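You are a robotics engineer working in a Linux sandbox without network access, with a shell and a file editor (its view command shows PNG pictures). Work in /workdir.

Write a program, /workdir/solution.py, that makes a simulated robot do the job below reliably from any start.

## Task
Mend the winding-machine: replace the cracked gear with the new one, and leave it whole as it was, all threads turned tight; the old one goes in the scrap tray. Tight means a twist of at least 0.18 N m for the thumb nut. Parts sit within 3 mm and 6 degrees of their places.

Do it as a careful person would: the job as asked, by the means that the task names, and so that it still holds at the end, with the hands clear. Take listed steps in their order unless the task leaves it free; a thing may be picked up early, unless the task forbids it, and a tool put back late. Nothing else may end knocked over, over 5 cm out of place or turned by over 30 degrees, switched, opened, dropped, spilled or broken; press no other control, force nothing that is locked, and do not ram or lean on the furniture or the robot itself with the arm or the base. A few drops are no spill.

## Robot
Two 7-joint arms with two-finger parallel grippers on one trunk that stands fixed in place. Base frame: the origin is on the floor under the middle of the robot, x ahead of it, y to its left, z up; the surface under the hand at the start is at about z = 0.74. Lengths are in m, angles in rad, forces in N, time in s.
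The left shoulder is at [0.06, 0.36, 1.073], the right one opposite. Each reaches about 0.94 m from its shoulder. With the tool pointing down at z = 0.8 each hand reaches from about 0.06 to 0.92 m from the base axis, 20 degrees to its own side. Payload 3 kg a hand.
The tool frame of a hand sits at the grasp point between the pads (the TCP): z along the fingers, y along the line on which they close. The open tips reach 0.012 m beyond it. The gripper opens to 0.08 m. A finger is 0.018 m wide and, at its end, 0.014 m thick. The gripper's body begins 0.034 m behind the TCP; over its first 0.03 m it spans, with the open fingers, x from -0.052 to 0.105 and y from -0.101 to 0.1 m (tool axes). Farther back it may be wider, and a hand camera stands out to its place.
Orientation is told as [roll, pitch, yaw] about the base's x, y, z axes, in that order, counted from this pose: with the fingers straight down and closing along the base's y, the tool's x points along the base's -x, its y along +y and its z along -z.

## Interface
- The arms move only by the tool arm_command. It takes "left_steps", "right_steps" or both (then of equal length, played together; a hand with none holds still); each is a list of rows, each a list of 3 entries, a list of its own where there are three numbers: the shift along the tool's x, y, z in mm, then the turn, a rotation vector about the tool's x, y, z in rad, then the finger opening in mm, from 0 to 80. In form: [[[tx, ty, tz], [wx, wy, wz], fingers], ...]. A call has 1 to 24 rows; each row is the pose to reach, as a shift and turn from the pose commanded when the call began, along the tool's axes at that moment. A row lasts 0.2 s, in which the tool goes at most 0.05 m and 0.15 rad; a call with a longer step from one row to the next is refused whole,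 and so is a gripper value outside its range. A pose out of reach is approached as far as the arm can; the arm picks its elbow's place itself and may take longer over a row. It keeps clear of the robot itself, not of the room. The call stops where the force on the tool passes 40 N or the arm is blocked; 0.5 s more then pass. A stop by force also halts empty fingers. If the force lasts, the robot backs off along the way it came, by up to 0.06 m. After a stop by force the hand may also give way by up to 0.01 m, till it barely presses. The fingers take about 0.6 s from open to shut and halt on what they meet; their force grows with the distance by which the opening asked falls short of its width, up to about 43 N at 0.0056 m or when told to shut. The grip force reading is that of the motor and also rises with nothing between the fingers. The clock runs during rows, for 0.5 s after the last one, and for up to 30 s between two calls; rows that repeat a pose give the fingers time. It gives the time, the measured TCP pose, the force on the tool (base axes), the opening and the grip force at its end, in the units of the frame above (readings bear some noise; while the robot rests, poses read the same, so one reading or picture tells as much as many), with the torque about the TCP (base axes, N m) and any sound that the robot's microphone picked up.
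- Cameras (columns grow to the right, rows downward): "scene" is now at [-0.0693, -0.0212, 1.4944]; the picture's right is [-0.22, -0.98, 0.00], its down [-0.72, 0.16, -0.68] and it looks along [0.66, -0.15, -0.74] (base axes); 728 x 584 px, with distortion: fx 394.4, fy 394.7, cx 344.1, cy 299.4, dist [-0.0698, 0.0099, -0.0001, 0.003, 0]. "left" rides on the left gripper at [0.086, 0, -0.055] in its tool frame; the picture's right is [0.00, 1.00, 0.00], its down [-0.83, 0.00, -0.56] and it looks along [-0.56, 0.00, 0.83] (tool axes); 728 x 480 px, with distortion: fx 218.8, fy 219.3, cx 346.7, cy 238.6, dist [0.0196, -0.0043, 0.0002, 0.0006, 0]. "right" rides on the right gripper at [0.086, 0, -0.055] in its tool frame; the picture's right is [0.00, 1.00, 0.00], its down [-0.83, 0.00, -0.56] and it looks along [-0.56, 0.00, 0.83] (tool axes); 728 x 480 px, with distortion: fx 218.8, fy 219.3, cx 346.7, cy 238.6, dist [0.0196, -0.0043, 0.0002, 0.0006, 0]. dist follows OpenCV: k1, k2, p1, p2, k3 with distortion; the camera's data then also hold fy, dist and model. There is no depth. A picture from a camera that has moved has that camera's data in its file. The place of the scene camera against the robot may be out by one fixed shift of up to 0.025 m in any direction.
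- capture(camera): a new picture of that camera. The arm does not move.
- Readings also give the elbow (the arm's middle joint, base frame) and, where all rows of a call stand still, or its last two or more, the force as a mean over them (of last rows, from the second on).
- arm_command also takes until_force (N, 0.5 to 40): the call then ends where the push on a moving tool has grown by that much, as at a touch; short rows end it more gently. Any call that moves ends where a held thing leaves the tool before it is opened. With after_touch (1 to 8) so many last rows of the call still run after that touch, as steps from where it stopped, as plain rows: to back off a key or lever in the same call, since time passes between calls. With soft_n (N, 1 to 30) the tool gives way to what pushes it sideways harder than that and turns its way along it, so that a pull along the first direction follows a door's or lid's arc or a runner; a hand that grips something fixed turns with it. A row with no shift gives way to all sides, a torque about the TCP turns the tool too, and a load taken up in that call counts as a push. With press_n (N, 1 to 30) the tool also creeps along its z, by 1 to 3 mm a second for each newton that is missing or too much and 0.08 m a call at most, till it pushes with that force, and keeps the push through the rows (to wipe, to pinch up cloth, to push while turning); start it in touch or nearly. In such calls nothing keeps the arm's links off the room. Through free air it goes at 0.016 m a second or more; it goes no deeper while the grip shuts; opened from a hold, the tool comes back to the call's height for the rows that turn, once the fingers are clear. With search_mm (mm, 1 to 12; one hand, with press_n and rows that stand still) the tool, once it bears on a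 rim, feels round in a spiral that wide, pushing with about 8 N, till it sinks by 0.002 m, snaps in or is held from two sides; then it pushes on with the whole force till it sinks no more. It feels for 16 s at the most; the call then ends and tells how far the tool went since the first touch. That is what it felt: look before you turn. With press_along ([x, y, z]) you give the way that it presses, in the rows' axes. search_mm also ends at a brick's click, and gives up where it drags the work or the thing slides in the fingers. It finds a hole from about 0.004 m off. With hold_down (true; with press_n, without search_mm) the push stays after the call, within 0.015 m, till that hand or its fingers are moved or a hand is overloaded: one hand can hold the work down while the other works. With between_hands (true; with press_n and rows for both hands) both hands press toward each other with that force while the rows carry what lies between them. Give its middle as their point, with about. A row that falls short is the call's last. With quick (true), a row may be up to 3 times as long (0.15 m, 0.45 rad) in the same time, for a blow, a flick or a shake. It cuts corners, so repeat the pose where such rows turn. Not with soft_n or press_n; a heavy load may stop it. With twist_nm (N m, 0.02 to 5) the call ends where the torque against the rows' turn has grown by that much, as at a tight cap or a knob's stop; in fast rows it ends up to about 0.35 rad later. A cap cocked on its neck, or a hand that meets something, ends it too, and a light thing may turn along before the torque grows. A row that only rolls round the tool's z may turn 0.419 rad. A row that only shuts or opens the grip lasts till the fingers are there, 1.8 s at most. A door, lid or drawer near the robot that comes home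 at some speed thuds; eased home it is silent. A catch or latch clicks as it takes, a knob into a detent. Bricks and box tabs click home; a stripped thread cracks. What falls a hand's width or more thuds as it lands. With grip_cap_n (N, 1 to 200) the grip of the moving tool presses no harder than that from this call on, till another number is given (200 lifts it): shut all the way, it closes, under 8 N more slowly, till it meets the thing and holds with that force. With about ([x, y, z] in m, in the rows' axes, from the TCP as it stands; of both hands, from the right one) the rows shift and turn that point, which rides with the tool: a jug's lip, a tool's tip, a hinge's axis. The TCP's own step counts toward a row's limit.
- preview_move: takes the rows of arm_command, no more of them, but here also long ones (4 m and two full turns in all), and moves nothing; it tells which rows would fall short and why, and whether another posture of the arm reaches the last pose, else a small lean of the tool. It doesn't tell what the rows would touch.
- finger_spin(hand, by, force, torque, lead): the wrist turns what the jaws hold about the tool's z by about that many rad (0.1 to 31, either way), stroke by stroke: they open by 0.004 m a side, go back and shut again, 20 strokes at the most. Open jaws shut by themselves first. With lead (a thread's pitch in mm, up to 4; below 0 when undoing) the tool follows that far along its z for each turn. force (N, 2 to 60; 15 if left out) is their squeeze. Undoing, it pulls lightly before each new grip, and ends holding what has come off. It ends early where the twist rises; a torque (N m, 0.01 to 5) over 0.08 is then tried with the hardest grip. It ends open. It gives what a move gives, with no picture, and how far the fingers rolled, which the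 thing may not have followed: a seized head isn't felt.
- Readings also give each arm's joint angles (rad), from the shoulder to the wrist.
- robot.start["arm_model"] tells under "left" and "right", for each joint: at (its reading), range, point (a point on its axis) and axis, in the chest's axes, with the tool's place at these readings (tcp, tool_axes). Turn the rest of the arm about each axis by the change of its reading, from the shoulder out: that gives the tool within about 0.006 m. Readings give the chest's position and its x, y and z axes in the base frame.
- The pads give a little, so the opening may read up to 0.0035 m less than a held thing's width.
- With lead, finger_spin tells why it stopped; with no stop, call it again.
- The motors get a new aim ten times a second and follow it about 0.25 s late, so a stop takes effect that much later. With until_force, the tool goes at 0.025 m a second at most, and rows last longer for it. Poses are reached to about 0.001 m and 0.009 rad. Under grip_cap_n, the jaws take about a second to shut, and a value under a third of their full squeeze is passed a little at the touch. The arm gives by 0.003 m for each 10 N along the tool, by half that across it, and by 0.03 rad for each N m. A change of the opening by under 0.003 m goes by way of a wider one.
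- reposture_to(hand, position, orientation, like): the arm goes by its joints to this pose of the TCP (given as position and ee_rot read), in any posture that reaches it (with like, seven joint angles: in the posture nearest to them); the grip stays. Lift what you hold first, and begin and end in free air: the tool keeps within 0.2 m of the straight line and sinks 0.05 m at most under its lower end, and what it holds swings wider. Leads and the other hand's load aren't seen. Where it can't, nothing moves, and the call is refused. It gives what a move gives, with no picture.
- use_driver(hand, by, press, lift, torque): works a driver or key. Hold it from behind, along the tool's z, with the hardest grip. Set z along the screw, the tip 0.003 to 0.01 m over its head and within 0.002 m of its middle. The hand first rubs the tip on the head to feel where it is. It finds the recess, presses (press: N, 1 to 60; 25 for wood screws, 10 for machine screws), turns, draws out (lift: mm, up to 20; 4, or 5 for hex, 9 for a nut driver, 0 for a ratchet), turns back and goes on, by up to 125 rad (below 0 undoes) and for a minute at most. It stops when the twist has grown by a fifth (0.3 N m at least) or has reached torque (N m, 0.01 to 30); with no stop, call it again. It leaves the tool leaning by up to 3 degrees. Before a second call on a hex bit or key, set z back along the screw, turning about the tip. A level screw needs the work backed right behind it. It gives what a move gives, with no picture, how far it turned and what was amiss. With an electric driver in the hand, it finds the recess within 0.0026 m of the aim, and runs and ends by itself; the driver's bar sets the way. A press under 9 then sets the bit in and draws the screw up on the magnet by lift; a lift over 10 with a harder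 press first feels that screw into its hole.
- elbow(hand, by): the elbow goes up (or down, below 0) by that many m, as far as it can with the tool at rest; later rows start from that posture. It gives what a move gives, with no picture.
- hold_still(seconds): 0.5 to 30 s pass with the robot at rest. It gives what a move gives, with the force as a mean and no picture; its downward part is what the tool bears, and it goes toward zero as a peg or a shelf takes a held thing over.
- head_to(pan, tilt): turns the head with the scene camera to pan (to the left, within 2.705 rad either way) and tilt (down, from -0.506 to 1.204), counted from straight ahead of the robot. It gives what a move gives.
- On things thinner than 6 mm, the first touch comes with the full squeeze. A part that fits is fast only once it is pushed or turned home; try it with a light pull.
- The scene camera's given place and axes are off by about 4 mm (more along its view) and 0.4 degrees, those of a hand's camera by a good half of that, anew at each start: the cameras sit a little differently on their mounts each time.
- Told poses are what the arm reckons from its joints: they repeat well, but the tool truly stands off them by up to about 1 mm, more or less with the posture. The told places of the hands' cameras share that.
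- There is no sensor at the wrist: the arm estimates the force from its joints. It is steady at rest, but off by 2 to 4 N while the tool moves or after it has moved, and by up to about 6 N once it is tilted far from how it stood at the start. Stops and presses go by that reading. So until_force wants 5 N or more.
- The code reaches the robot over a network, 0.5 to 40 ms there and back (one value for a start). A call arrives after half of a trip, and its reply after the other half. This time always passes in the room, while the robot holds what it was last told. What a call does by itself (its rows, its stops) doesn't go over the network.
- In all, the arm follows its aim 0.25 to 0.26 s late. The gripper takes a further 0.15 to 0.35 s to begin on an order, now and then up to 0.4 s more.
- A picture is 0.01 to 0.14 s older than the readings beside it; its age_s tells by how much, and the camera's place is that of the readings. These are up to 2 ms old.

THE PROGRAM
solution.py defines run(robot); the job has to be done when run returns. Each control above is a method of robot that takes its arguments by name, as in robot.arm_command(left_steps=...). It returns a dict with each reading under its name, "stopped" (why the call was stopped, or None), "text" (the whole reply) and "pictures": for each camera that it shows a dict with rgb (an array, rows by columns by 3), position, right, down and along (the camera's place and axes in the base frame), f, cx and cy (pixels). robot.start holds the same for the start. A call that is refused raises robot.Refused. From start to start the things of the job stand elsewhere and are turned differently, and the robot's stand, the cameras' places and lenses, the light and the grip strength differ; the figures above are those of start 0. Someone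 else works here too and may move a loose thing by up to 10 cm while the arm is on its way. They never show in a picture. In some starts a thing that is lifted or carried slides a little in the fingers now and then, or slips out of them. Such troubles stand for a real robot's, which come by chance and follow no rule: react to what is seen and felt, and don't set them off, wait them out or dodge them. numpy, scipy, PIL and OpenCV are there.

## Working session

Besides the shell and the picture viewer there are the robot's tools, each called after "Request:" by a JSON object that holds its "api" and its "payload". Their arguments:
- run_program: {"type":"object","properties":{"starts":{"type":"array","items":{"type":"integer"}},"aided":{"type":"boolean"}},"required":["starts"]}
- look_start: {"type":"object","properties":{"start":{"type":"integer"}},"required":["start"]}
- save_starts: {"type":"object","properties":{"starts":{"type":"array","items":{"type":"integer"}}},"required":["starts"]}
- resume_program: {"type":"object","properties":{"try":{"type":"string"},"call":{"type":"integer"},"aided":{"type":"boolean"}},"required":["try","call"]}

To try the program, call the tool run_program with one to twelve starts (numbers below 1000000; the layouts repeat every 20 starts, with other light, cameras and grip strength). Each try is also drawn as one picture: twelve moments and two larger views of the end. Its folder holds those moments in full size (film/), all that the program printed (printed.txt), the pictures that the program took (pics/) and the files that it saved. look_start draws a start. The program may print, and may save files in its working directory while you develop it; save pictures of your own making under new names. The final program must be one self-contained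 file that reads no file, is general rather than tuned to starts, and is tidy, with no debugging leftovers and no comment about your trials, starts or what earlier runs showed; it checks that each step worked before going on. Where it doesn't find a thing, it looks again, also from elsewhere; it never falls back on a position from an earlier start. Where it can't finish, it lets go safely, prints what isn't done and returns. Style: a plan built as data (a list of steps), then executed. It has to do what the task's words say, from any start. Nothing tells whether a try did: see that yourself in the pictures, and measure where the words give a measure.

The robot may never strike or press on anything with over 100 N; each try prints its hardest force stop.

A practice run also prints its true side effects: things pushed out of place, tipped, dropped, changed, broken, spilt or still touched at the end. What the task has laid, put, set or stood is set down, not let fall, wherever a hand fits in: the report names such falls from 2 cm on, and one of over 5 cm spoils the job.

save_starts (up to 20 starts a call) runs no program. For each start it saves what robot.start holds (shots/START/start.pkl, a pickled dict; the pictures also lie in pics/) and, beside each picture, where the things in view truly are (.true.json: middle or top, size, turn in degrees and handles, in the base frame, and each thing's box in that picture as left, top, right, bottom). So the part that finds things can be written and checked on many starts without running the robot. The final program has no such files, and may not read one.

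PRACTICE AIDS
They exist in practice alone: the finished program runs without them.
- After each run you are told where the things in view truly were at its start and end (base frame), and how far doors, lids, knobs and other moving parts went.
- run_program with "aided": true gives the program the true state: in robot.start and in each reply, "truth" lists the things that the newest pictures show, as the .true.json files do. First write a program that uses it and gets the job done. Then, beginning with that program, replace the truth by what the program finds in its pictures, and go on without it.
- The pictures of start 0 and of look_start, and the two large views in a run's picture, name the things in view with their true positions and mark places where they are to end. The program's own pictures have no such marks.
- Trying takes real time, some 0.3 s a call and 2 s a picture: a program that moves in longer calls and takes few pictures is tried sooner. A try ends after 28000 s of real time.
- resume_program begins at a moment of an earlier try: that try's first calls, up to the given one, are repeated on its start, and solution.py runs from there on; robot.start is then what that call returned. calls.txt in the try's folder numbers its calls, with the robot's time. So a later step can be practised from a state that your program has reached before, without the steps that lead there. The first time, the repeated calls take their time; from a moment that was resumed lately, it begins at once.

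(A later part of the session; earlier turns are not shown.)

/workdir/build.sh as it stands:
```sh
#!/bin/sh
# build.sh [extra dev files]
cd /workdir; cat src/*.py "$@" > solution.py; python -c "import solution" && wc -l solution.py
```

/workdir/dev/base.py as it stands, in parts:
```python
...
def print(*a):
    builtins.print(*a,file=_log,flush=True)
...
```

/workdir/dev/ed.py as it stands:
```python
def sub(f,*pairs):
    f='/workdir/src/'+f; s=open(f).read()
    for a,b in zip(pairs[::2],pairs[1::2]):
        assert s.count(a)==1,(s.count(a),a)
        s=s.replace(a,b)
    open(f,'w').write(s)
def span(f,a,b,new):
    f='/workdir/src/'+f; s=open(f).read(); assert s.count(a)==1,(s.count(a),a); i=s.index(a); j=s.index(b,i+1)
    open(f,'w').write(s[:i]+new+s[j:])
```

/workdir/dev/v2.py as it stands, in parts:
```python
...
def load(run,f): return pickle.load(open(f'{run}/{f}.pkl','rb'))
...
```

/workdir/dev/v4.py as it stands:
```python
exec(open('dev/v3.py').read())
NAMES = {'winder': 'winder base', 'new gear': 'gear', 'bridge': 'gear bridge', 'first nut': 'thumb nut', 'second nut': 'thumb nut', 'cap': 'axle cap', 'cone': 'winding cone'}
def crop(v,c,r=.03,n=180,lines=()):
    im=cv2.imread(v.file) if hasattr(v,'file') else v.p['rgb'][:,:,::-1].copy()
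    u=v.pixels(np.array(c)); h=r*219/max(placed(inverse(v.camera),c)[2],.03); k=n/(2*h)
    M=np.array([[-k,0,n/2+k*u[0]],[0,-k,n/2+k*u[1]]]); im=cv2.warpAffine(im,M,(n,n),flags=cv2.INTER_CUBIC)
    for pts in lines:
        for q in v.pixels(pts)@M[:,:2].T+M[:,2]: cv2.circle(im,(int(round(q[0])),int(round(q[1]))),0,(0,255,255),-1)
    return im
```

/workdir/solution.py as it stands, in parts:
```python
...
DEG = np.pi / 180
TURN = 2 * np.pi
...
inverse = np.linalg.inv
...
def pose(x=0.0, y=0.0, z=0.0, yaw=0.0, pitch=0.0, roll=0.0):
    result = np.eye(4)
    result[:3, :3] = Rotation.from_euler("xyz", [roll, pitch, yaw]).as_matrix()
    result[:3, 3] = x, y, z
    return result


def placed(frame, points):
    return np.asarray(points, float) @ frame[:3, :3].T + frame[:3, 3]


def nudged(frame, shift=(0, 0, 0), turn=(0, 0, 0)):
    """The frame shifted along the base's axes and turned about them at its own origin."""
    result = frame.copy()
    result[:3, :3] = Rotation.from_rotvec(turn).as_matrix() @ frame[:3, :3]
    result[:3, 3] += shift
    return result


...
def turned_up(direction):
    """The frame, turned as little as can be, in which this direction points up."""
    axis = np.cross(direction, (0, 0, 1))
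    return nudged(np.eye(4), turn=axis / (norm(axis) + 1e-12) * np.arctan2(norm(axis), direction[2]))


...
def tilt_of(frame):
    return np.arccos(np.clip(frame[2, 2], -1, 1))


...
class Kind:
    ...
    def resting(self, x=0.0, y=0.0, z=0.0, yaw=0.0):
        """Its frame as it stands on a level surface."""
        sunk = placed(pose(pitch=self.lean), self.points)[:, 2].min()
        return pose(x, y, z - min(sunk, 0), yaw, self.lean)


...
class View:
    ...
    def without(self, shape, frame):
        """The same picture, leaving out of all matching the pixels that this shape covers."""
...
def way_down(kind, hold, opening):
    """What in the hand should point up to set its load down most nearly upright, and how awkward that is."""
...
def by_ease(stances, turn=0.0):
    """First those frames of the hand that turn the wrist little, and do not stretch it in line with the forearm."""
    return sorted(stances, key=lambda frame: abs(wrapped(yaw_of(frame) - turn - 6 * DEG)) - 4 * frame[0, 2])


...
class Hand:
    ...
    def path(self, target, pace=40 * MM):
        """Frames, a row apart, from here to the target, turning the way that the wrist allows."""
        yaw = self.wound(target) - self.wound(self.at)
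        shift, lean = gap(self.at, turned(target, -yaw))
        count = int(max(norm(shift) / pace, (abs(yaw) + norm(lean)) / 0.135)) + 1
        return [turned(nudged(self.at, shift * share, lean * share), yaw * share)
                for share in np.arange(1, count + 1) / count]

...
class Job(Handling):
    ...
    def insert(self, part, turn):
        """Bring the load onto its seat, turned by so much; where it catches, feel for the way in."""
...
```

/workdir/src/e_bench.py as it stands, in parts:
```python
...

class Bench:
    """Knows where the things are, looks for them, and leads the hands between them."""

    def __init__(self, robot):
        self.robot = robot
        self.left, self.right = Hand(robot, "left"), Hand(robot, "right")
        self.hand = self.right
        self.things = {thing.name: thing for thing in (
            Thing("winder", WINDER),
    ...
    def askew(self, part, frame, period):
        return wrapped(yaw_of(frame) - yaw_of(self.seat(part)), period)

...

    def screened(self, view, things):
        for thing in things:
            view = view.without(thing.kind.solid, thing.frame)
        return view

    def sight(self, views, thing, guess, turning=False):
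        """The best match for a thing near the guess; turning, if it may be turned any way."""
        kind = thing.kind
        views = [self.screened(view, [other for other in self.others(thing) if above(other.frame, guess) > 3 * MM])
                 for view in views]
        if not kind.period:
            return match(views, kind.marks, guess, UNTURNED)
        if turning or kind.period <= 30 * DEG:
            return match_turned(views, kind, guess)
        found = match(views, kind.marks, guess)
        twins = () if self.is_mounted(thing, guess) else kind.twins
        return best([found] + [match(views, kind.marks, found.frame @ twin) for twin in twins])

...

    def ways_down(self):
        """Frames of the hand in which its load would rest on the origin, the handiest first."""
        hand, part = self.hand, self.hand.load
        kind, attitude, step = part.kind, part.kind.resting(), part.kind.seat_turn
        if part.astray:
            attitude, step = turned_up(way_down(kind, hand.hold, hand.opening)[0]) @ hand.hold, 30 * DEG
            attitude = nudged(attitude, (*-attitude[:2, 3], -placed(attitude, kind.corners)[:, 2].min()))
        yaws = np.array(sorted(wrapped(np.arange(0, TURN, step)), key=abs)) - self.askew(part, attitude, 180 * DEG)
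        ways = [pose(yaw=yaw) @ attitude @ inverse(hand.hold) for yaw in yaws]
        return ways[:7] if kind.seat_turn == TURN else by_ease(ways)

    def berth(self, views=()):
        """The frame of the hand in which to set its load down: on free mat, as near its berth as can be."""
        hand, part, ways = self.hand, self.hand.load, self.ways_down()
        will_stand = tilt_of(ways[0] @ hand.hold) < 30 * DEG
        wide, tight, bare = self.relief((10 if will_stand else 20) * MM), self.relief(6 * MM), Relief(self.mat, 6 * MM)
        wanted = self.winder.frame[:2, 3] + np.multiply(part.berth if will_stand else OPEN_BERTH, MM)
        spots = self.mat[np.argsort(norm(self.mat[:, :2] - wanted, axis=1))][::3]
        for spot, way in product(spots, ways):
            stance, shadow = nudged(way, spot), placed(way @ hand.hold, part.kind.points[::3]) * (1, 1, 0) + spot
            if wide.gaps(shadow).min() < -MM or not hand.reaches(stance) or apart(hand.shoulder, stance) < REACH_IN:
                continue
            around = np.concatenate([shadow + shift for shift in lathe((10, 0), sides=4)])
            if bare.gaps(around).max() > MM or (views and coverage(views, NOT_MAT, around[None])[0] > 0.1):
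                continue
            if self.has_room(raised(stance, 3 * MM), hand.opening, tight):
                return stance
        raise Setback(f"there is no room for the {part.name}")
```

```bash
cd /workdir && grep -n "no room" runs/020_start166/log.txt; awk '$1>440 && $1<480' runs/020_start166/log.txt | cut -c1-230 | sed 's/  */ /g' | head -90
```

```text
431: 469.2        SETBACK there is no room for the bridge
436: 471.0        SETBACK there is no room for the bridge
 441.2 . r 11 [-15.5 -20. 0.2] -1.39 80.0 -> [602.9 -67.3 891.4] [ 0. -0.1 128. ] w79.7 g0 f [-0.5 0.2 -0.4] tz 0.01 q [ 0.2 0.5 0.3 2. -0.2 0.8 -1.6] 
 441.2 PIC 49 right
 444.0 . r 11 [-17.1 -20.1 0. ] -1.40 80.0 -> [607.9 -41.9 891.6] [ -0.1 0.3 -151.8] w79.7 g0 f [-0.4 -0.3 1. ] tz -0.01 q [ 0. 0.5 0.5 1.9 -0.4 0.8 -2.9] 
 444.0 PIC 50 right
 444.0 FALLEN bridge 0.14 (590.9 -50.7 785.4 y-91.1 t178.3) share 0.81 w 0.48 CERR [0. 0.3 0.4] truetilt 2 yaw -91.0
 444.0 STANDS bridge True (591.1 -50.5 777.5 y88.9 t0.2)
 456.1 . r 24 [53.1 36.7 -8.4] 3.23 80.0 -> [671.6 -49.3 899.5] [ 0.2 0.2 22.7] w79.7 g0 f [-0.6 1.1 0.1] tz -0.1 q [ 0.5 0.6 -0.1 1.6 0. 0.9 0. ] 
 457.2 . r 3 [-7.4 -4. -1.8] 0.40 80.0 -> [679.8 -49.4 901.3] [ 0.1 -0.2 0. ] w79.7 g0 f [ 0.1 0.2 -0.1] tz -0.06 q [ 0.6 0.6 -0.1 1.6 0.1 0.9 0.4] 
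 457.2 PIC 51 right
 457.2 SIGHT winder (634.6 -50.1 751.3 y0.2 t0.3) moved [-0.4 0. 0. ] share 0.79 ERR [-0.4 -0.1 0.3] yaw 0.2 tilt 0
 457.2 > take_hold bridge
 460.2 . r 12 [88.9 -1.2 61. ] -1.55 50.0 -> [590.9 -51.4 841.1] [-0.1 0. 89.2] w49.6 g0 f [2.2 0.9 1.3] tz -0.16 q [ 0.4 0.5 0.2 2. -0.1 0.6 -0.9] 
 460.9 . r 1 [-0.9 -0.1 27.6] 0.00 50.0 -> [591.8 -50.6 813.4] [ 0.1 0.1 88.9] w49.6 g0 f [ 1.3 -0.3 1.7] tz -0.03 q [ 0.4 0.6 0.2 2. -0.2 0.6 -0.9] 
 460.9 PIC 52 right
 460.9 SIGHT bridge (591.0 -50.6 777.4 y88.9 t0.5) moved [-0.1 -0.1 -0.2] share 0.98 ERR [-0. 0.4 2.4] yaw -0.1 tilt 2
 461.7 . r 1 [0. 0.8 0. ] 0.00 50.0 -> [591.3 -50.5 812.6] [ 0.3 0.2 88.9] w49.6 g0 f [2.1 0.2 1. ] tz -0.05 q [ 0.4 0.6 0.2 2. -0.2 0.6 -0.9] 
 462.4 . r 1 [ 0.1 0.3 -0.8] -0.00 50.0 -> [590.8 -50.6 813.8] [-0.3 0.2 88.9] w49.6 g0 f [ 1.7 0.5 -0.2] tz -0.03 q [ 0.4 0.6 0.2 2. -0.2 0.6 -0.9] 
 463.9 . r 5 [-0.1 -0.1 22.9] 0.00 50.0 {'until_force': 12} -> [590.7 -50.7 790.7] [-0.3 -0.4 88.9] w49.6 g0 f [ 1.2 -0.2 1.4] tz -0.08 q [ 0.4 0.6 0.2 2. -0.2 0.6 -0.9] 
 464.7 . r 1 [-0.1 -0.3 -0.2] -0.00 50.0 -> [590.6 -50.7 790.6] [ 0.3 0.2 88.9] w49.6 g0 f [ 1.2 -0.7 1.1] tz -0.01 q [ 0.4 0.6 0.2 1.9 -0.2 0.6 -0.9] 
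 465.4 . r 1 [-0.1 -0.4 -0.3] 0.00 50.0 -> [591.8 -50.8 790.6] [ 0.3 0.1 88.9] w49.6 g0 f [ 1.1 -0.5 0.7] tz 0.02 q [ 0.4 0.6 0.2 1.9 -0.2 0.6 -0.9] 
 467.0 . r 1 [-0. -0. -0.] 0.00 28.0 {'grip_cap_n': 200.0} -> [591.5 -50.7 791.2] [ 0.2 0.1 88.9] w35.5 g39 f [0.6 0. 0.9] tz 0.11 q [ 0.4 0.6 0.2 1.9 -0.2 0.6 -0.9] 
 467.0 HELD bridge w35.5 (0.2 0.0 -13.2 y-0.0 t0.6) ERR [0.5 0.5 3. ] yaw -0.1 tilt 1
 467.0 > lift
 469.2 . r 8 [ 0. 0.1 -30. ] 0.00 28.0 {'until_force': 7.0} -> [591. -50.2 821.1] [ 0.3 0.1 88.9] w35.5 g40 f [ 0.4 -0.3 -1.9] tz -0.03 q [ 0.4 0.6 0.2 2. -0.2 0.6 -0.9] 
 469.2 > put_aside
 469.2 SETBACK there is no room for the bridge
 469.2 > free_hand
 469.2 > lift
 471.0 . r 3 [ 0. 0.1 -11. ] 0.00 28.0 {'until_force': 7.0} -> [591. -50.1 832.1] [ 0.3 0.1 88.9] w35.5 g40 f [-0.6 -0.3 -2.7] tz -0.09 q [ 0.4 0.6 0.2 2. -0.2 0.6 -0.9] 
 471.0 > put_aside
 471.0 SETBACK there is no room for the bridge
 475.5 . r 24 [-0.1 -0.4 70.6] 0.00 28.0 {'until_force': 6} -> [592.2 -50.2 791.2] [-0.1 0.1 88.8] w35.5 g40 f [-0.3 -0.2 0.8] tz -0.01 q [ 0.4 0.6 0.1 1.9 -0.2 0.6 -0.9] stopped in row 16 (right hand): the force on the t
 476.4 . r 1 [-0. 0. -0.] -0.00 50.0 -> [591. -50.2 791.2] [-0.2 0.1 88.8] w50.6 g0 f [-0.1 -0.3 0.7] tz -0.01 q [ 0.4 0.6 0.1 1.9 -0.2 0.6 -0.9] 
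 477.1 . r 1 [ 0.1 -0.1 -40. ] -0.00 50.0 -> [590.8 -50.6 831.4] [-0.1 -0.1 88.8] w50.6 g0 f [0. 0.8 0.4] tz -0.13 q [ 0.4 0.6 0.2 2. -0.1 0.6 -0.9] 
 477.8 . r 1 [-0.4 -0.2 0.2] -0.00 50.0 -> [591.2 -50.5 831.5] [ 0. -0.1 88.9] w50.6 g0 f [-0.1 0.4 0.9] tz -0.13 q [ 0.4 0.6 0.2 2. -0.1 0.6 -0.9] 
 477.8 > take_off bridge
 478.6 . r 1 [-0. -0. -8.6] 0.00 50.0 -> [591.5 -50.7 839.5] [ 0. -0.1 88.9] w50.6 g0 f [ 0.7 0. -0.7] tz -0.14 q [ 0.4 0.5 0.2 2. -0.1 0.6 -0.9] 
```

```bash
cd /workdir && awk '{print}' runs/020_start166/calls.txt | grep -n -B3 -A8 "469\.[0-9]" | cut -c1-160 | head -50; awk '$1>477 && $1<520' runs/020_start166/log.txt | cut -c1-200 | sed 's/  */ /g' | head -50; cat dev/t20.py
```

```text
329-329 464.7 s arm_command
330-330 465.4 s arm_command
331-331 467.0 s arm_command
332:332 469.2 s arm_command
333-333 471.0 s arm_command
334-334 475.5 s arm_command
335-335 476.4 s arm_command
336-336 477.1 s arm_command
337-337 477.8 s arm_command
338-338 478.6 s arm_command
339-339 481.5 s arm_command
340-340 481.5 s capture
 477.1 . r 1 [ 0.1 -0.1 -40. ] -0.00 50.0 -> [590.8 -50.6 831.4] [-0.1 -0.1 88.8] w50.6 g0 f [0. 0.8 0.4] tz -0.13 q [ 0.4 0.6 0.2 2. -0.1 0.6 -0.9] 
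 477.8 . r 1 [-0.4 -0.2 0.2] -0.00 50.0 -> [591.2 -50.5 831.5] [ 0. -0.1 88.9] w50.6 g0 f [-0.1 0.4 0.9] tz -0.13 q [ 0.4 0.6 0.2 2. -0.1 0.6 -0.9] 
 477.8 > take_off bridge
 478.6 . r 1 [-0. -0. -8.6] 0.00 50.0 -> [591.5 -50.7 839.5] [ 0. -0.1 88.9] w50.6 g0 f [ 0.7 0. -0.7] tz -0.14 q [ 0.4 0.5 0.2 2. -0.1 0.6 -0.9] 
 481.5 . r 12 [ -2.4 -88. -61.8] 1.55 50.0 -> [679.8 -49.1 901. ] [-0.2 0.4 -0.4] w50.6 g0 f [-0.7 1. 0.6] tz -0.21 q [ 0.6 0.6 -0.1 1.6 0.1 0.9 0.4] 
 481.5 PIC 53 right
 481.5 SIGHT winder (635.4 -49.8 751.2 y-0.1 t0.3) moved [ 0.8 0.2 -0. ] share 0.88 ERR [0.4 0.2 0.2] yaw -0.1 tilt 0
 481.5 > take_hold bridge
 484.5 . r 12 [87.1 -1.3 61.5] -1.56 50.0 -> [592.6 -50.9 839.5] [-0.5 0.2 89.1] w50.6 g0 f [1. 1.5 1.3] tz -0.05 q [ 0.4 0.5 0.2 2. -0.1 0.6 -0.9] 
 485.4 . r 1 [-0.9 0.6 25.5] 0.01 50.0 -> [592.3 -49.6 813.8] [ 0. -0.3 89. ] w50.6 g0 f [-0.5 0.7 2.2] tz 0.1 q [ 0.4 0.6 0.2 2. -0.1 0.6 -0.9] 
 485.4 PIC 54 right
 485.4 SIGHT bridge (591.3 -50.3 777.5 y88.8 t0.7) moved [-0.9 -0.3 -0.5] share 1.00 ERR [ 0.3 -0.3 2.5] yaw -0.2 tilt 2
 486.2 . r 1 [ 0.7 0.9 -0. ] 0.00 50.0 -> [591. -50.6 814.1] [ 0. 0.2 88.5] w50.6 g0 f [0.4 0.8 1.3] tz 0.06 q [ 0.4 0.6 0.1 2. -0.2 0.6 -0.9] 
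 486.9 . r 1 [-0.3 -0.3 0.3] -0.01 50.0 -> [591.3 -50.5 814.2] [-0.1 -0.3 89. ] w50.6 g0 f [0.3 0.6 1.2] tz 0.02 q [ 0.4 0.6 0.2 2. -0.1 0.6 -0.9] 
 488.4 . r 5 [-0.1 0. 23.2] 0.00 50.0 {'until_force': 12} -> [591.5 -50.1 790.7] [ 0. 0.2 88.5] w50.6 g0 f [0. 0.4 2.1] tz 0.11 q [ 0.4 0.6 0.1 1.9 -0.2 0.6 -0.9] 
 489.1 . r 1 [ 0.2 0.2 -0.3] -0.01 50.0 -> [591.5 -50.2 790.7] [ 0. 0.2 89. ] w50.6 g0 f [0. 0.8 2.1] tz 0.03 q [ 0.4 0.6 0.1 1.9 -0.2 0.6 -0.9] 
 490.8 . r 1 [0. 0. 0.] -0.00 28.0 {'grip_cap_n': 200.0} -> [591.7 -50.1 791.9] [ 0. -0.1 89.1] w35.2 g39 f [-0.3 0.8 3.3] tz -0.01 q [ 0.4 0.6 0.1 1.9 -0.2 0.6 -0.9] 
 490.8 HELD bridge w35.2 (-0.0 0.0 -13.2 y-0.2 t0.9) ERR [ 0.7 -0.1 3.7] yaw -0.1 tilt 2
 490.8 > lift
 492.9 . r 8 [ -0.1 0. -28.8] 0.00 28.0 {'until_force': 7.0} -> [591.1 -50.2 820.2] [ 0. -0.1 89. ] w35.2 g39 f [ 1. 1.6 -2.9] tz -0.22 q [ 0.4 0.6 0.2 2. -0.1 0.6 -0.9] 
 492.9 > put_aside
 494.7 . r 6 [ 2. 80. 24.9] -0.02 28.0 -> [510.9 -51. 795.6] [ 0.8 0.8 89.9] w35.2 g40 f [1.8 0.5 0.5] tz -0.09 q [ 0.4 0.5 0.2 2.2 -0.2 0.5 -0.8] 
 495.4 . r 1 [-0.4 -0.4 13.3] -0.00 28.0 -> [511.4 -50.7 781.9] [ 0.3 0.8 90.4] w35.2 g40 f [ 0.4 0.8 -0.2] tz -0.01 q [ 0.4 0.5 0.2 2.2 -0.2 0.4 -0.8] 
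 495.4 PIC 55 right
 495.4 > set_down
 496.2 . r 1 [ 0.2 0.1 -13.4] 0.00 28.0 -> [511.7 -50.8 795.7] [ 0.4 0.9 90.4] w35.2 g39 f [ 0.9 0.5 -2.4] tz -0.06 q [ 0.4 0.5 0.2 2.2 -0.2 0.5 -0.8] 
 496.9 . r 1 [-0. 0.6 0.4] 0.01 28.0 -> [510.8 -51. 794.9] [ 0.4 0.9 89.9] w35.2 g39 f [ 1. 0.5 -1.3] tz -0.06 q [ 0.4 0.5 0.2 2.2 -0.2 0.5 -0.8] 
 497.6 . r 1 [-0.5 -0.4 15.6] -0.00 28.0 -> [510.9 -50. 779.8] [ 0.3 0.8 90.4] w35.2 g39 f [0.5 0. 0.6] tz -0.06 q [ 0.4 0.5 0.2 2.2 -0.2 0.4 -0.8] 
 500.6 . r 18 [ 0.4 -0.3 25.5] 0.01 28.0 {'until_force': 6} -> [510.8 -50.7 766.2] [ 0.4 0.7 89.9] w35.2 g39 f [1.5 0.2 2.2] tz -0.11 q [ 0.4 0.6 0.1 2.2 -0.2 0.4 -0.8] stopped in row 12 (
 501.7 . r 1 [-0. 0. -0.] -0.00 50.0 -> [510.7 -50.7 766.2] [ 0.4 0.7 89.9] w50.2 g0 f [ 1.3 -0.2 2.4] tz -0.08 q [ 0.4 0.6 0.1 2.2 -0.2 0.4 -0.8] 
 502.4 . r 1 [ 0.3 0.2 -22.5] -0.00 50.0 -> [511.5 -50.9 788.1] [ 0.4 0.7 89.9] w50.2 g0 f [ 1.2 0.9 -0.8] tz 0.01 q [ 0.4 0.5 0.2 2.2 -0.2 0.5 -0.8] 
 503.1 . r 1 [ 0.1 0. -6. ] -0.00 50.0 -> [511.6 -50.9 794.5] [ 0.4 0.7 89.9] w50.2 g0 f [ 1.3 0.4 -1.4] tz -0.07 q [ 0.4 0.5 0.2 2.2 -0.2 0.5 -0.8] 
 503.8 . r 1 [0.1 0.6 0.4] -0.00 50.0 -> [510.3 -51. 794.6] [-0.1 0.2 89.9] w50.2 g0 f [ 1.6 0.9 -0.9] tz -0.12 q [ 0.4 0.5 0.2 2.2 -0.2 0.4 -0.8] 
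 504.6 . r 1 [-0. -0.7 7.5] -0.00 50.0 -> [511.4 -50.9 787.4] [-0.1 -0.3 89.9] w50.2 g0 f [0.9 0.9 0.3] tz -0.08 q [ 0.4 0.5 0.2 2.2 -0.2 0.4 -0.8] 
 504.6 PIC 56 right
 504.6 SIGHT bridge (510.9 -50.8 751.5 y89.7 t0.0) moved [-0.1 0.2 0.4] share 0.98 ERR [-0.1 0.2 0.5] yaw -0.3 tilt 0
 504.6 > fit bridge
 505.6 . r 2 [ -0.2 -0. -52.7] -0.00 50.0 -> [511.4 -51.3 839.3] [-0.1 -0.3 89.9] w50.2 g0 f [ 0.4 1.8 -1. ] tz 0.0 q [ 0.4 0.4 0.2 2.2 -0.2 0.5 -0.9] 
 508.6 . r 12 [ -2.1 -169.1 -61.6] 1.57 50.0 -> [680.7 -48.7 900.4] [-0.1 0.3 0.1] w50.2 g0 f [ 0.5 0.8 -0.9] tz 0.07 q [ 0.5 0.6 -0.1 1.6 0.1 0.9 0.4] 
 508.6 PIC 57 right
 508.6 SIGHT winder (635.6 -50.0 751.2 y-0.4 t0.3) moved [ 0.2 -0.1 -0.1] share 0.91 ERR [0.6 0. 0.2] yaw -0.4 tilt 0
 508.6 > take_hold bridge
 511.6 . r 12 [169.5 -1.7 61.1] -1.56 50.0 -> [511.4 -51.6 841. ] [ 0. 0.2 89.7] w50.2 g0 f [ 1.1 1. -0.1] tz -0.02 q [ 0.4 0.4 0.2 2.2 -0.2 0.5 -0.8] 
 512.5 . r 2 [-0.9 0.5 53.5] 0.00 50.0 -> [511. -49.9 787.1] [ 0.2 -0.3 89.6] w50.2 g0 f [ 1.7 -0.3 1.2] tz -0.01 q [ 0.4 0.5 0.2 2.2 -0.2 0.4 -0.8] 
 512.5 PIC 58 right
 512.5 SIGHT bridge (510.9 -50.9 751.4 y89.7 t0.0) moved [ 0. -0.1 -0.1] share 1.00 ERR [-0.1 0.1 0.4] yaw -0.3 tilt 0
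 513.3 . r 1 [ 1.1 0.1 -0. ] -0.00 50.0 -> [510.2 -51.4 786.8] [-0.3 -0.2 89.6] w50.2 g0 f [ 2.1 -0.1 0.5] tz -0.06 q [ 0.4 0.5 0.2 2.2 -0.2 0.4 -0.8] 
 514.0 . r 1 [-0.5 -0.7 -0.3] -0.00 50.0 -> [511.4 -50.7 787.1] [-0.3 0.2 89.6] w50.2 g0 f [ 2.2 -0.7 0.3] tz -0.04 q [ 0.4 0.5 0.2 2.2 -0.2 0.4 -0.8] 
 515.6 . r 5 [ 0.2 0.6 22.2] -0.00 50.0 {'until_force': 12} -> [510. -50.8 765. ] [ 0.2 0.2 89.6] w50.2 g0 f [1.8 1.2 2.5] tz 0.22 q [ 0.4 0.6 0.1 2.2 -0.2 0.4 -0.8] 
 516.3 . r 1 [ 0.1 -0.9 0.1] -0.00 50.0 -> [510.9 -51.2 764.7] [ 0.2 -0.3 90.1] w50.2 g0 f [1.7 1.7 2.1] tz 0.09 q [ 0.4 0.6 0.2 2.2 -0.2 0.4 -0.8] 
exec(open('dev/v4.py').read())
import time
Hand.can_go=lambda s,t: not -135<yaw_of(t)/DEG<-70
for r in ('017_start135','017_start130'):
    v=P(r,8); b=B(v); h=b.hand
    for n in ('cone','cap','crank','first nut','second nut','bridge'): b.things[n].frame=b.seat(b.things[n])@pose(pitch=b.things[n].kind.lean)
    for n in ('cone','cap','crank','first nut','second nut','bridge'):
        p=b.things[n]; st=b.stance(p); h.load,h.hold,h.opening,h.grasp=p,inverse(st)@p.frame,p.kind.opening,p.kind.width
        t=time.time(); e=b.berth(); p.frame=e@h.hold; h.load=None
        print(n,np.round(gap(b.winder.frame,p.frame)[0]*1000),'yaw %.0f -> %.0f, again %.0f'%(yaw_of(st)/DEG,yaw_of(e)/DEG,yaw_of(b.stance(p))/DEG),'%.1fs'%(time.time()-t))
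```

```bash
cd /workdir && ls dev/old; for d in dev/old/src_*; do echo $d; grep -n "askew(part, attitude" $d/e_bench.py; done; cat dev/ed.py; grep -c preview runs/020_start166/calls.txt; for d in runs/020_*; do echo $d; grep "SIGHT bridge" $d/log.txt | awk '{print $7}' | tr '\n' ' '; echo; done
```

```text
a_head.py
c_vision.py
src_013
src_016
src_017
src_018
src_020
dev/old/src_013
dev/old/src_016
311:        yaws = np.array(sorted(wrapped(np.arange(0, TURN, step)), key=abs)) - self.askew(part, attitude, TURN)
dev/old/src_017
315:        yaws = np.array(sorted(wrapped(np.arange(0, TURN, step)), key=abs)) - self.askew(part, attitude, TURN)
dev/old/src_018
321:        yaws = np.array(sorted(wrapped(np.arange(0, TURN, step)), key=abs)) - self.askew(part, attitude, TURN)
dev/old/src_020
323:        yaws = np.array(sorted(wrapped(np.arange(0, TURN, step)), key=abs)) - self.askew(part, attitude, 180 * DEG)
def sub(f,*pairs):
    f='/workdir/src/'+f; s=open(f).read()
    for a,b in zip(pairs[::2],pairs[1::2]):
        assert s.count(a)==1,(s.count(a),a)
        s=s.replace(a,b)
    open(f,'w').write(s)
def span(f,a,b,new):
    f='/workdir/src/'+f; s=open(f).read(); assert s.count(a)==1,(s.count(a),a); i=s.index(a); j=s.index(b,i+1)
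    open(f,'w').write(s[:i]+new+s[j:])
54
runs/020_start160
y89.8 y88.6 y89.3 y89.3 y89.1 y90.0 
runs/020_start161
y89.7 y-97.1 y82.8 y82.8 y89.5 y89.6 y90.4 y89.6 
runs/020_start163
y89.8 y90.0 y88.8 y90.1 y90.2 y89.6 y-90.4 y-18.7 y-46.7 y-3.7 y153.9 y90.4 y89.9 y-176.5 y89.2 y90.1 y92.3 y90.8 y-6.8 y-14.5 y14.0 y152.1 y89.5 y89.3 y177.1 y83.3 y-91.0 y-93.1 y79.3 y129.3 y88.5 y-91.5 y88.5 y90.2 y-91.5 y-2.0 y-91.8 y-91.5 y-91.5 y-91.5 y90.2 y89.8 
runs/020_start164
y89.8 y89.5 y89.8 y-91.3 y-45.6 y-25.8 y-2.7 y-0.7 y89.6 y89.6 y-178.6 y88.8 y-90.4 y91.2 y-90.6 y-106.1 y-91.0 y89.0 y89.0 y89.5 y89.0 y-6.7 y89.9 y85.7 y89.9 
runs/020_start165
y89.8 y89.4 y89.3 y89.3 y-90.2 y90.0 
runs/020_start166
y89.8 y88.9 y88.8 y89.7 y89.7 y88.0 y89.7 
runs/020_start167
y89.8 y89.5 y90.4 y90.4 y90.3 y89.8 
runs/020_start169
y89.8 y88.9 y89.9 y-91.7 y-18.2 y-51.0 y-3.1 y146.2 y89.3 y89.3 y179.4 y-90.6 y-90.6 y89.2 y-90.7 y-8.8 y-61.2 y-1.3 y113.9 y92.2 y-178.5 y-86.5 y-177.8 y-177.8 y-0.4 y-178.1 y90.2 y90.2 y109.9 y90.2 y86.3 y90.2 y-179.8 y90.1 y89.9 y89.0 y89.6 
runs/020_start170
y89.8 y90.1 y89.6 y89.6 y89.9 y89.9 
runs/020_start173
y89.8 y87.5 y89.9 y89.9 y89.8 y89.8 
runs/020_start175
y89.8 y83.4 y90.3 y90.3 y88.1 y89.8 
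runs/020_start176
y90.0 y90.0 y90.2 y90.2 y-90.1 y89.3 
```

```bash
cd /workdir && python -c "
import pickle,glob
f=sorted(glob.glob('shots/*/start.pkl'))[0]
s=pickle.load(open(f,'rb'))
print(s['arm_model']['right']['range']); print(s['arm_model']['left']['range'])
"; cat dev/v4.py; grep -n "y-90\|y-91" runs/020_start165/log.txt | cut -c1-160; awk '/SIGHT bridge.*y-90.2/{f=1} f{print; n++} n>26{exit}' runs/020_start165/log.txt | sed 's/  */ /g' | cut -c1-190
```

```text
[[-2.86234, 2.86234], [-1.72788, 1.72788], [-2.86234, 2.86234], [0.10472, 3.03687], [-2.86234, 2.86234], [-0.57596, 3.12414], [-3.64774, 2.07694]]
[[-2.86234, 2.86234], [-1.72788, 1.72788], [-2.86234, 2.86234], [0.10472, 3.03687], [-2.86234, 2.86234], [-0.57596, 3.12414], [-3.64774, 2.07694]]
exec(open('dev/v3.py').read())
NAMES = {'winder': 'winder base', 'new gear': 'gear', 'bridge': 'gear bridge', 'first nut': 'thumb nut', 'second nut': 'thumb nut', 'cap': 'axle cap', 'cone': 'winding cone'}
def crop(v,c,r=.03,n=180,lines=()):
    im=cv2.imread(v.file) if hasattr(v,'file') else v.p['rgb'][:,:,::-1].copy()
    u=v.pixels(np.array(c)); h=r*219/max(placed(inverse(v.camera),c)[2],.03); k=n/(2*h)
    M=np.array([[-k,0,n/2+k*u[0]],[0,-k,n/2+k*u[1]]]); im=cv2.warpAffine(im,M,(n,n),flags=cv2.INTER_CUBIC)
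    for pts in lines:
        for q in v.pixels(pts)@M[:,:2].T+M[:,2]: cv2.circle(im,(int(round(q[0])),int(round(q[1]))),0,(0,255,255),-1)
    return im
30:  20.6    SIGHT scrap tray (559.9 132.9 751.0 y-90.1 t0.0) moved [-7.6 -0.8 -0. ] share 0.33 ERR [-0.1 -2.1  0. ] yaw 29.9 tilt 0
535: 607.6      FALLEN bridge 0.14 (453.6 -199.0 766.4 y-90.2 t150.8) share 0.93 w 0.72 CERR [ 0.5 -0.  -0.1] truetilt 29 yaw -90.0
546: 630.0      FALLEN bridge 0.14 (453.6 -198.9 767.1 y-90.0 t150.7) share 0.98 w 0.81 CERR [0.6 0.1 0.6] truetilt 29 yaw -90.0
566: 667.1      FALLEN bridge 0.14 (447.9 -198.8 759.4 y-90.1 t178.8) share 0.87 w 0.60 CERR [0.  0.2 0.4] truetilt 0 yaw -90.0
629: 779.3      BERTH [ 0 -6 90] (411.0 -198.0 751.0 y-90.2 t0.0)
649: 803.4      STANDS bridge True (410.7 -198.7 751.2 y-90.1 t0.1)
658: 820.8      SIGHT bridge (410.9 -198.8 751.2 y-90.2 t0.1) moved [ 0.2 -0.1  0. ] share 0.95 ERR [0.9 0.2 0.2] yaw -0.2 tilt 0
 820.8 SIGHT bridge (410.9 -198.8 751.2 y-90.2 t0.1) moved [ 0.2 -0.1 0. ] share 0.95 ERR [0.9 0.2 0.2] yaw -0.2 tilt 0
 821.6 . r 1 [-0.6 -0.5 -0. ] 0.01 50.0 -> [ 410.9 -199.1 787.3] [ 0. 0. -90.4] w49.7 g0 f [-0.1 1.9 0.5] tz 0.04 q [ 1.1 0.3 -0.5 2.7 0.7 0.2 1.5] 
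 823.1 . r 5 [ 0.3 -0. 22.6] -0.00 50.0 {'until_force': 12} -> [ 409.9 -199.3 764.5] [ 0.1 -0.1 -90.3] w49.7 g0 f [0.4 0.7 0.1] tz 0.1 q [ 1. 0.4 -0.4 2.7 0.8 0.2 1.4] 
 823.8 . r 1 [ 0.5 1. -0.2] -0.00 50.0 -> [ 411.4 -198.3 764.4] [ 0. 0. -90.3] w49.7 g0 f [-0.2 0.8 -0.2] tz 0.12 q [ 1. 0.4 -0.4 2.7 0.8 0.2 1.4] 
 824.5 . r 1 [-0.5 -0.5 -0.3] -0.00 50.0 -> [ 411.4 -198.3 764.4] [ 0.1 0. -90.3] w49.7 g0 f [-0.6 1.2 -0.1] tz 0.11 q [ 1. 0.4 -0.4 2.7 0.8 0.2 1.4] 
 825.7 . r 1 [-0. 0. -0.] -0.00 28.0 {'grip_cap_n': 200.0} -> [ 411. -198.4 764.4] [ 0. 0. -90.3] w35.5 g34 f [ 0.6 1.5 -0.2] tz 0.11 q [ 1. 0.4 -0.4 2.7 0.8 0.2 1.4] 
 825.7 HELD bridge w35.5 (0.5 0.0 -13.2 y0.1 t0.2) ERR [-0. 0.1 0.2] yaw -0.2 tilt 0
 825.7 > lift
 827.8 . r 8 [ -0. 0. -30.8] -0.00 28.0 {'until_force': 7.0} -> [ 411.2 -198.5 795.6] [ 0.1 0. -90.3] w35.5 g34 f [ 1.5 0.2 -2.6] tz -0.01 q [ 1.1 0.3 -0.6 2.7 0.6 0.2 1.5] 
 827.8 > insert bridge
 833.2 . r 24 [ -0.9 124. -45.5] -3.14 28.0 -> [ 535.2 -199.9 840.9] [-0.1 0.4 89.6] w35.5 g35 f [ 0.1 -1.2 -3.2] tz 0.04 q [ 0.6 0.3 -0.2 2.4 0.1 0.5 -1.3] 
 833.2 > check_hold
 833.2 PIC 89 right
 833.2 INHAND bridge [ 0.1 0.1 -0.1 5.3 1.3 -1.2] share 0.91 ERR [0.2 0.5 0.7] yaw -0.2 tilt 0
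 834.0 . r 1 [0.1 0.1 8.7] 0.00 28.0 -> [ 535.1 -200.6 832.8] [ 0.1 0.4 89.6] w35.5 g35 f [-0.1 -0.5 -2.6] tz 0.07 q [ 0.6 0.3 -0.2 2.4 0.1 0.5 -1.3] 
 834.7 . r 1 [-0.6 0. 0.6] -0.00 28.0 -> [ 535.2 -199.6 831.9] [ 0.1 0.4 89.6] w35.5 g34 f [-0.5 -1.7 -3.2] tz 0.05 q [ 0.6 0.3 -0.2 2.4 0.1 0.5 -1.3] 
 840.0 . r 24 [ 0.1 0. 35. ] -0.00 28.0 {'until_force': 7.0} -> [ 535. -200.2 796.9] [-0.3 0.3 89.9] w35.5 g34 f [-0.8 -1.2 -0.8] tz -0.03 q [ 0.5 0.4 -0.2 2.4 0.2 0.4 -1.4] 
 841.4 . r 6 [-0.2 -0. 8.7] 0.00 28.0 {'until_force': 7.0} -> [ 535.4 -199.8 796.4] [-0.3 0.2 89.9] w35.5 g35 f [ 0.1 0.4 -1.4] tz -0.04 q [ 0.5 0.4 -0.2 2.4 0.2 0.4 -1.4] stopped in row 4 (
 841.4 INSERTED bridge turn None rel (0.3 -0.4 0.2 y0.2 t0.3) ERR [0.5 0.7 0.2] yaw -0.0 tilt 0
 842.3 . r 1 [-0. 0. -0.] -0.00 50.0 -> [ 535.4 -199.8 796.4] [-0.3 0.3 89.9] w49.7 g0 f [ 0.6 0.5 -0.3] tz -0.03 q [ 0.5 0.4 -0.2 2.4 0.2 0.4 -1.4] 
 843.0 . r 1 [ 0.1 -0.1 -22.5] -0.00 50.0 -> [ 535.4 -199.7 818.2] [-0.3 0.3 89.9] w49.7 g0 f [-0.6 -1.4 -2. ] tz 0.0 q [ 0.5 0.3 -0.2 2.4 0.1 0.4 -1.3] 
 843.8 . r 1 [ 0.1 -0.1 -21.8] -0.00 50.0 -> [ 535.8 -199.7 840.8] [-0.3 0.3 89.9] w49.7 g0 f [-1.4 -1.9 -2.2] tz 0.09 q [ 0.6 0.3 -0.2 2.4 0.1 0.5 -1.3] 
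 846.7 . r 12 [ 0.3 -44.7 -60. ] 1.57 50.0 -> [ 580.7 -199.2 901.1] [-0.1 0.1 -0.3] w49.7 g0 f [-0.9 -0.7 -1.1] tz 0.07 q [ 0.8 0.3 -0.5 2.2 0.2 0.7 0.2] 
 846.7 PIC 90 right
 846.7 SIGHT winder (535.5 -199.6 750.8 y-0.2 t0.4) moved [ 0.3 0.2 -0.2] share 0.92 ERR [ 0.5 0.4 -0.2] yaw -0.2 tilt 0
 846.7 SIGHT bridge (535.8 -199.5 782.9 y90.0 t0.0) moved [ 0.4 -0.1 0.1] share 0.90 ERR [ 0.8 0.5 -0.1] yaw -0.0 tilt 0
 846.7 > withdraw
```

```bash
cd /workdir && python - <<'EOF'
import sys; sys.path.insert(0,'dev')
from ed import *
span('e_bench.py','    def ways_down(self):','    def berth(self', '''    def ways_down(self):
        """Frames of the hand in which its load would rest on the origin, the handiest first."""
        hand, part = self.hand, self.hand.load
        kind, attitude, is_long = part.kind, part.kind.resting(), part.kind.seat_turn == TURN
        if part.astray:
            attitude = turned_up(way_down(kind, hand.hold, hand.opening)[0]) @ hand.hold
            attitude = nudged(attitude, (*-attitude[:2, 3], -placed(attitude, kind.corners)[:, 2].min()))
        step = 30 * DEG if part.astray or is_long else kind.seat_turn
        yaws = np.arange(round(TURN / step)) * step - self.askew(part, attitude, TURN)
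        ways = by_ease([pose(yaw=yaw) @ attitude @ inverse(hand.hold) for yaw in yaws])
        if not is_long:
            return ways
        # A long part is laid much as it sits on the winder; by a leaning hand, also the other way round.
        period = TURN if tilt_of(ways[0]) < 3 * DEG else 180 * DEG
        steps_off = [round(abs(self.askew(part, way @ hand.hold, period)) / step) for way in ways]
        return [way for count in range(4) for way, off in zip(ways, steps_off) if off == count]

''')
EOF
./build.sh && python dev/t20.py; cat dev/t19.py | head -30; awk 'length>120' solution.py
```

```text
1644 solution.py
cone [-135. -149.    0.] yaw -0 -> -0, again -0 0.1s
cap [-170.   31.    0.] yaw -0 -> -0, again -0 0.0s
crank [-146.  151.    1.] yaw -30 -> -30, again -30 0.0s
first nut [-171.  -37.    0.] yaw -0 -> -30, again 15 0.0s
second nut [-90. 147.   0.] yaw -0 -> -0, again -0 0.0s
bridge [-126.    3.    0.] yaw 90 -> 90, again 90 0.0s
cone [-119. -169.    0.] yaw -0 -> -0, again -0 0.0s
cap [-170.   31.    0.] yaw -0 -> -0, again -0 0.0s
crank [-146.  151.    1.] yaw -30 -> -30, again -30 0.0s
first nut [-171.  -37.    0.] yaw -0 -> -0, again -0 0.0s
second nut [-90. 147.   0.] yaw -0 -> -0, again -0 0.0s
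bridge [-123.   -1.    0.] yaw 90 -> 90, again 90 0.0s
import sys; A=sys.argv[1:]; sys.argv=sys.argv[:1]
exec(open('dev/t18.py').read())
for a in A:
    r,name,k=a.split(':'); n=pics(r,'FALLEN '+name)[int(k)]; trial(r,range(n-3,n+1),name,.14)
```

```bash
cd /workdir && python - <<'EOF'
import ast,re,collections
src=open('solution.py').read(); t=ast.parse(src)
words=collections.Counter()
for n in ast.walk(t):
    if isinstance(n,ast.Name) and isinstance(n.ctx,ast.Load): words[n.id]+=1
    if isinstance(n,ast.Attribute) and isinstance(n.ctx,ast.Load): words[n.attr]+=1
for n in ast.walk(t):
    if isinstance(n,(ast.FunctionDef,ast.ClassDef)) and not words[n.name] and not n.name.startswith('__'): print('unused def',n.name)
    if isinstance(n,ast.Attribute) and isinstance(n.ctx,ast.Store) and not words[n.attr]: print('unused attr',n.attr)
    if isinstance(n,ast.AnnAssign) and not words[n.target.id]: print('unused field',n.target.id)
    if isinstance(n,(ast.Import,ast.ImportFrom)):
        for a in n.names:
            if not words[a.asname or a.name]: print('unused import',a.name)
for n in t.body:
    if isinstance(n,ast.Assign):
        for x in ast.walk(n.targets[0]):
            if isinstance(x,ast.Name) and not words[x.id]: print('unused global',x.id)
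for f in ast.walk(t):
    if isinstance(f,ast.FunctionDef):
        loads={n.id for n in ast.walk(f) if isinstance(n,ast.Name) and isinstance(n.ctx,ast.Load)}
        for n in ast.walk(f):
            if isinstance(n,ast.Name) and isinstance(n.ctx,ast.Store) and n.id not in loads and n.id!='_': print('unused local',f.name,n.id)
        for a in f.args.args:
            if a.arg not in loads: print('unused arg',f.name,a.arg)
EOF
grep -n "open(\|pickle\|truth" solution.py; cp -r src dev/old/src_021
```

```text
unused def run
unused arg screened self
```

```bash
cd /workdir && python - <<'EOF'
import sys; sys.path.insert(0,'dev')
from ed import *
sub('e_bench.py','''    def screened(self, view, things):
        for thing in things:
            view = view.without(thing.kind.solid, thing.frame)
        return view

''','','''class Bench:''','''def screened(view, things):
    """The same picture, leaving out what these things cover."""
    for thing in things:
        view = view.without(thing.kind.solid, thing.frame)
    return view


class Bench:''')
EOF
sed -i 's/self\.screened(/screened(/g' src/e_bench.py src/f_job.py; ./build.sh && python dev/t20.py | head -3; grep -n "screened" solution.py; rm -r dev/old/src_021; cp -r src dev/old/src_021; tail -5 solution.py
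```

```text
1646 solution.py
cone [-135. -149.    0.] yaw -0 -> -0, again -0 0.1s
cap [-170.   31.    0.] yaw -0 -> -0, again -0 0.0s
crank [-146.  151.    1.] yaw -30 -> -30, again -30 0.0s
951:def screened(view, things):
1011:        views = [screened(view, [other for other in self.others(thing) if above(other.frame, guess) > 3 * MM])
1025:        frames = guesses([screened(view, self.others(thing)) for view in views], kind, self.mat, attitudes)
1037:            telling = screened(view, [other for other in self.others(part) if colour in other.kind.colours])
1318:        self.set_down(self.berth([screened(self.look(), self.others())]))
1397:                views = [screened(view, self.others()) for view in views]
        if not attempt(job, step):
            print("Not done:", ", ".join(map(describe, PLAN[done:])))
            attempt(job, PLAN[-1])
            return
    print("The winder is mended.")
```

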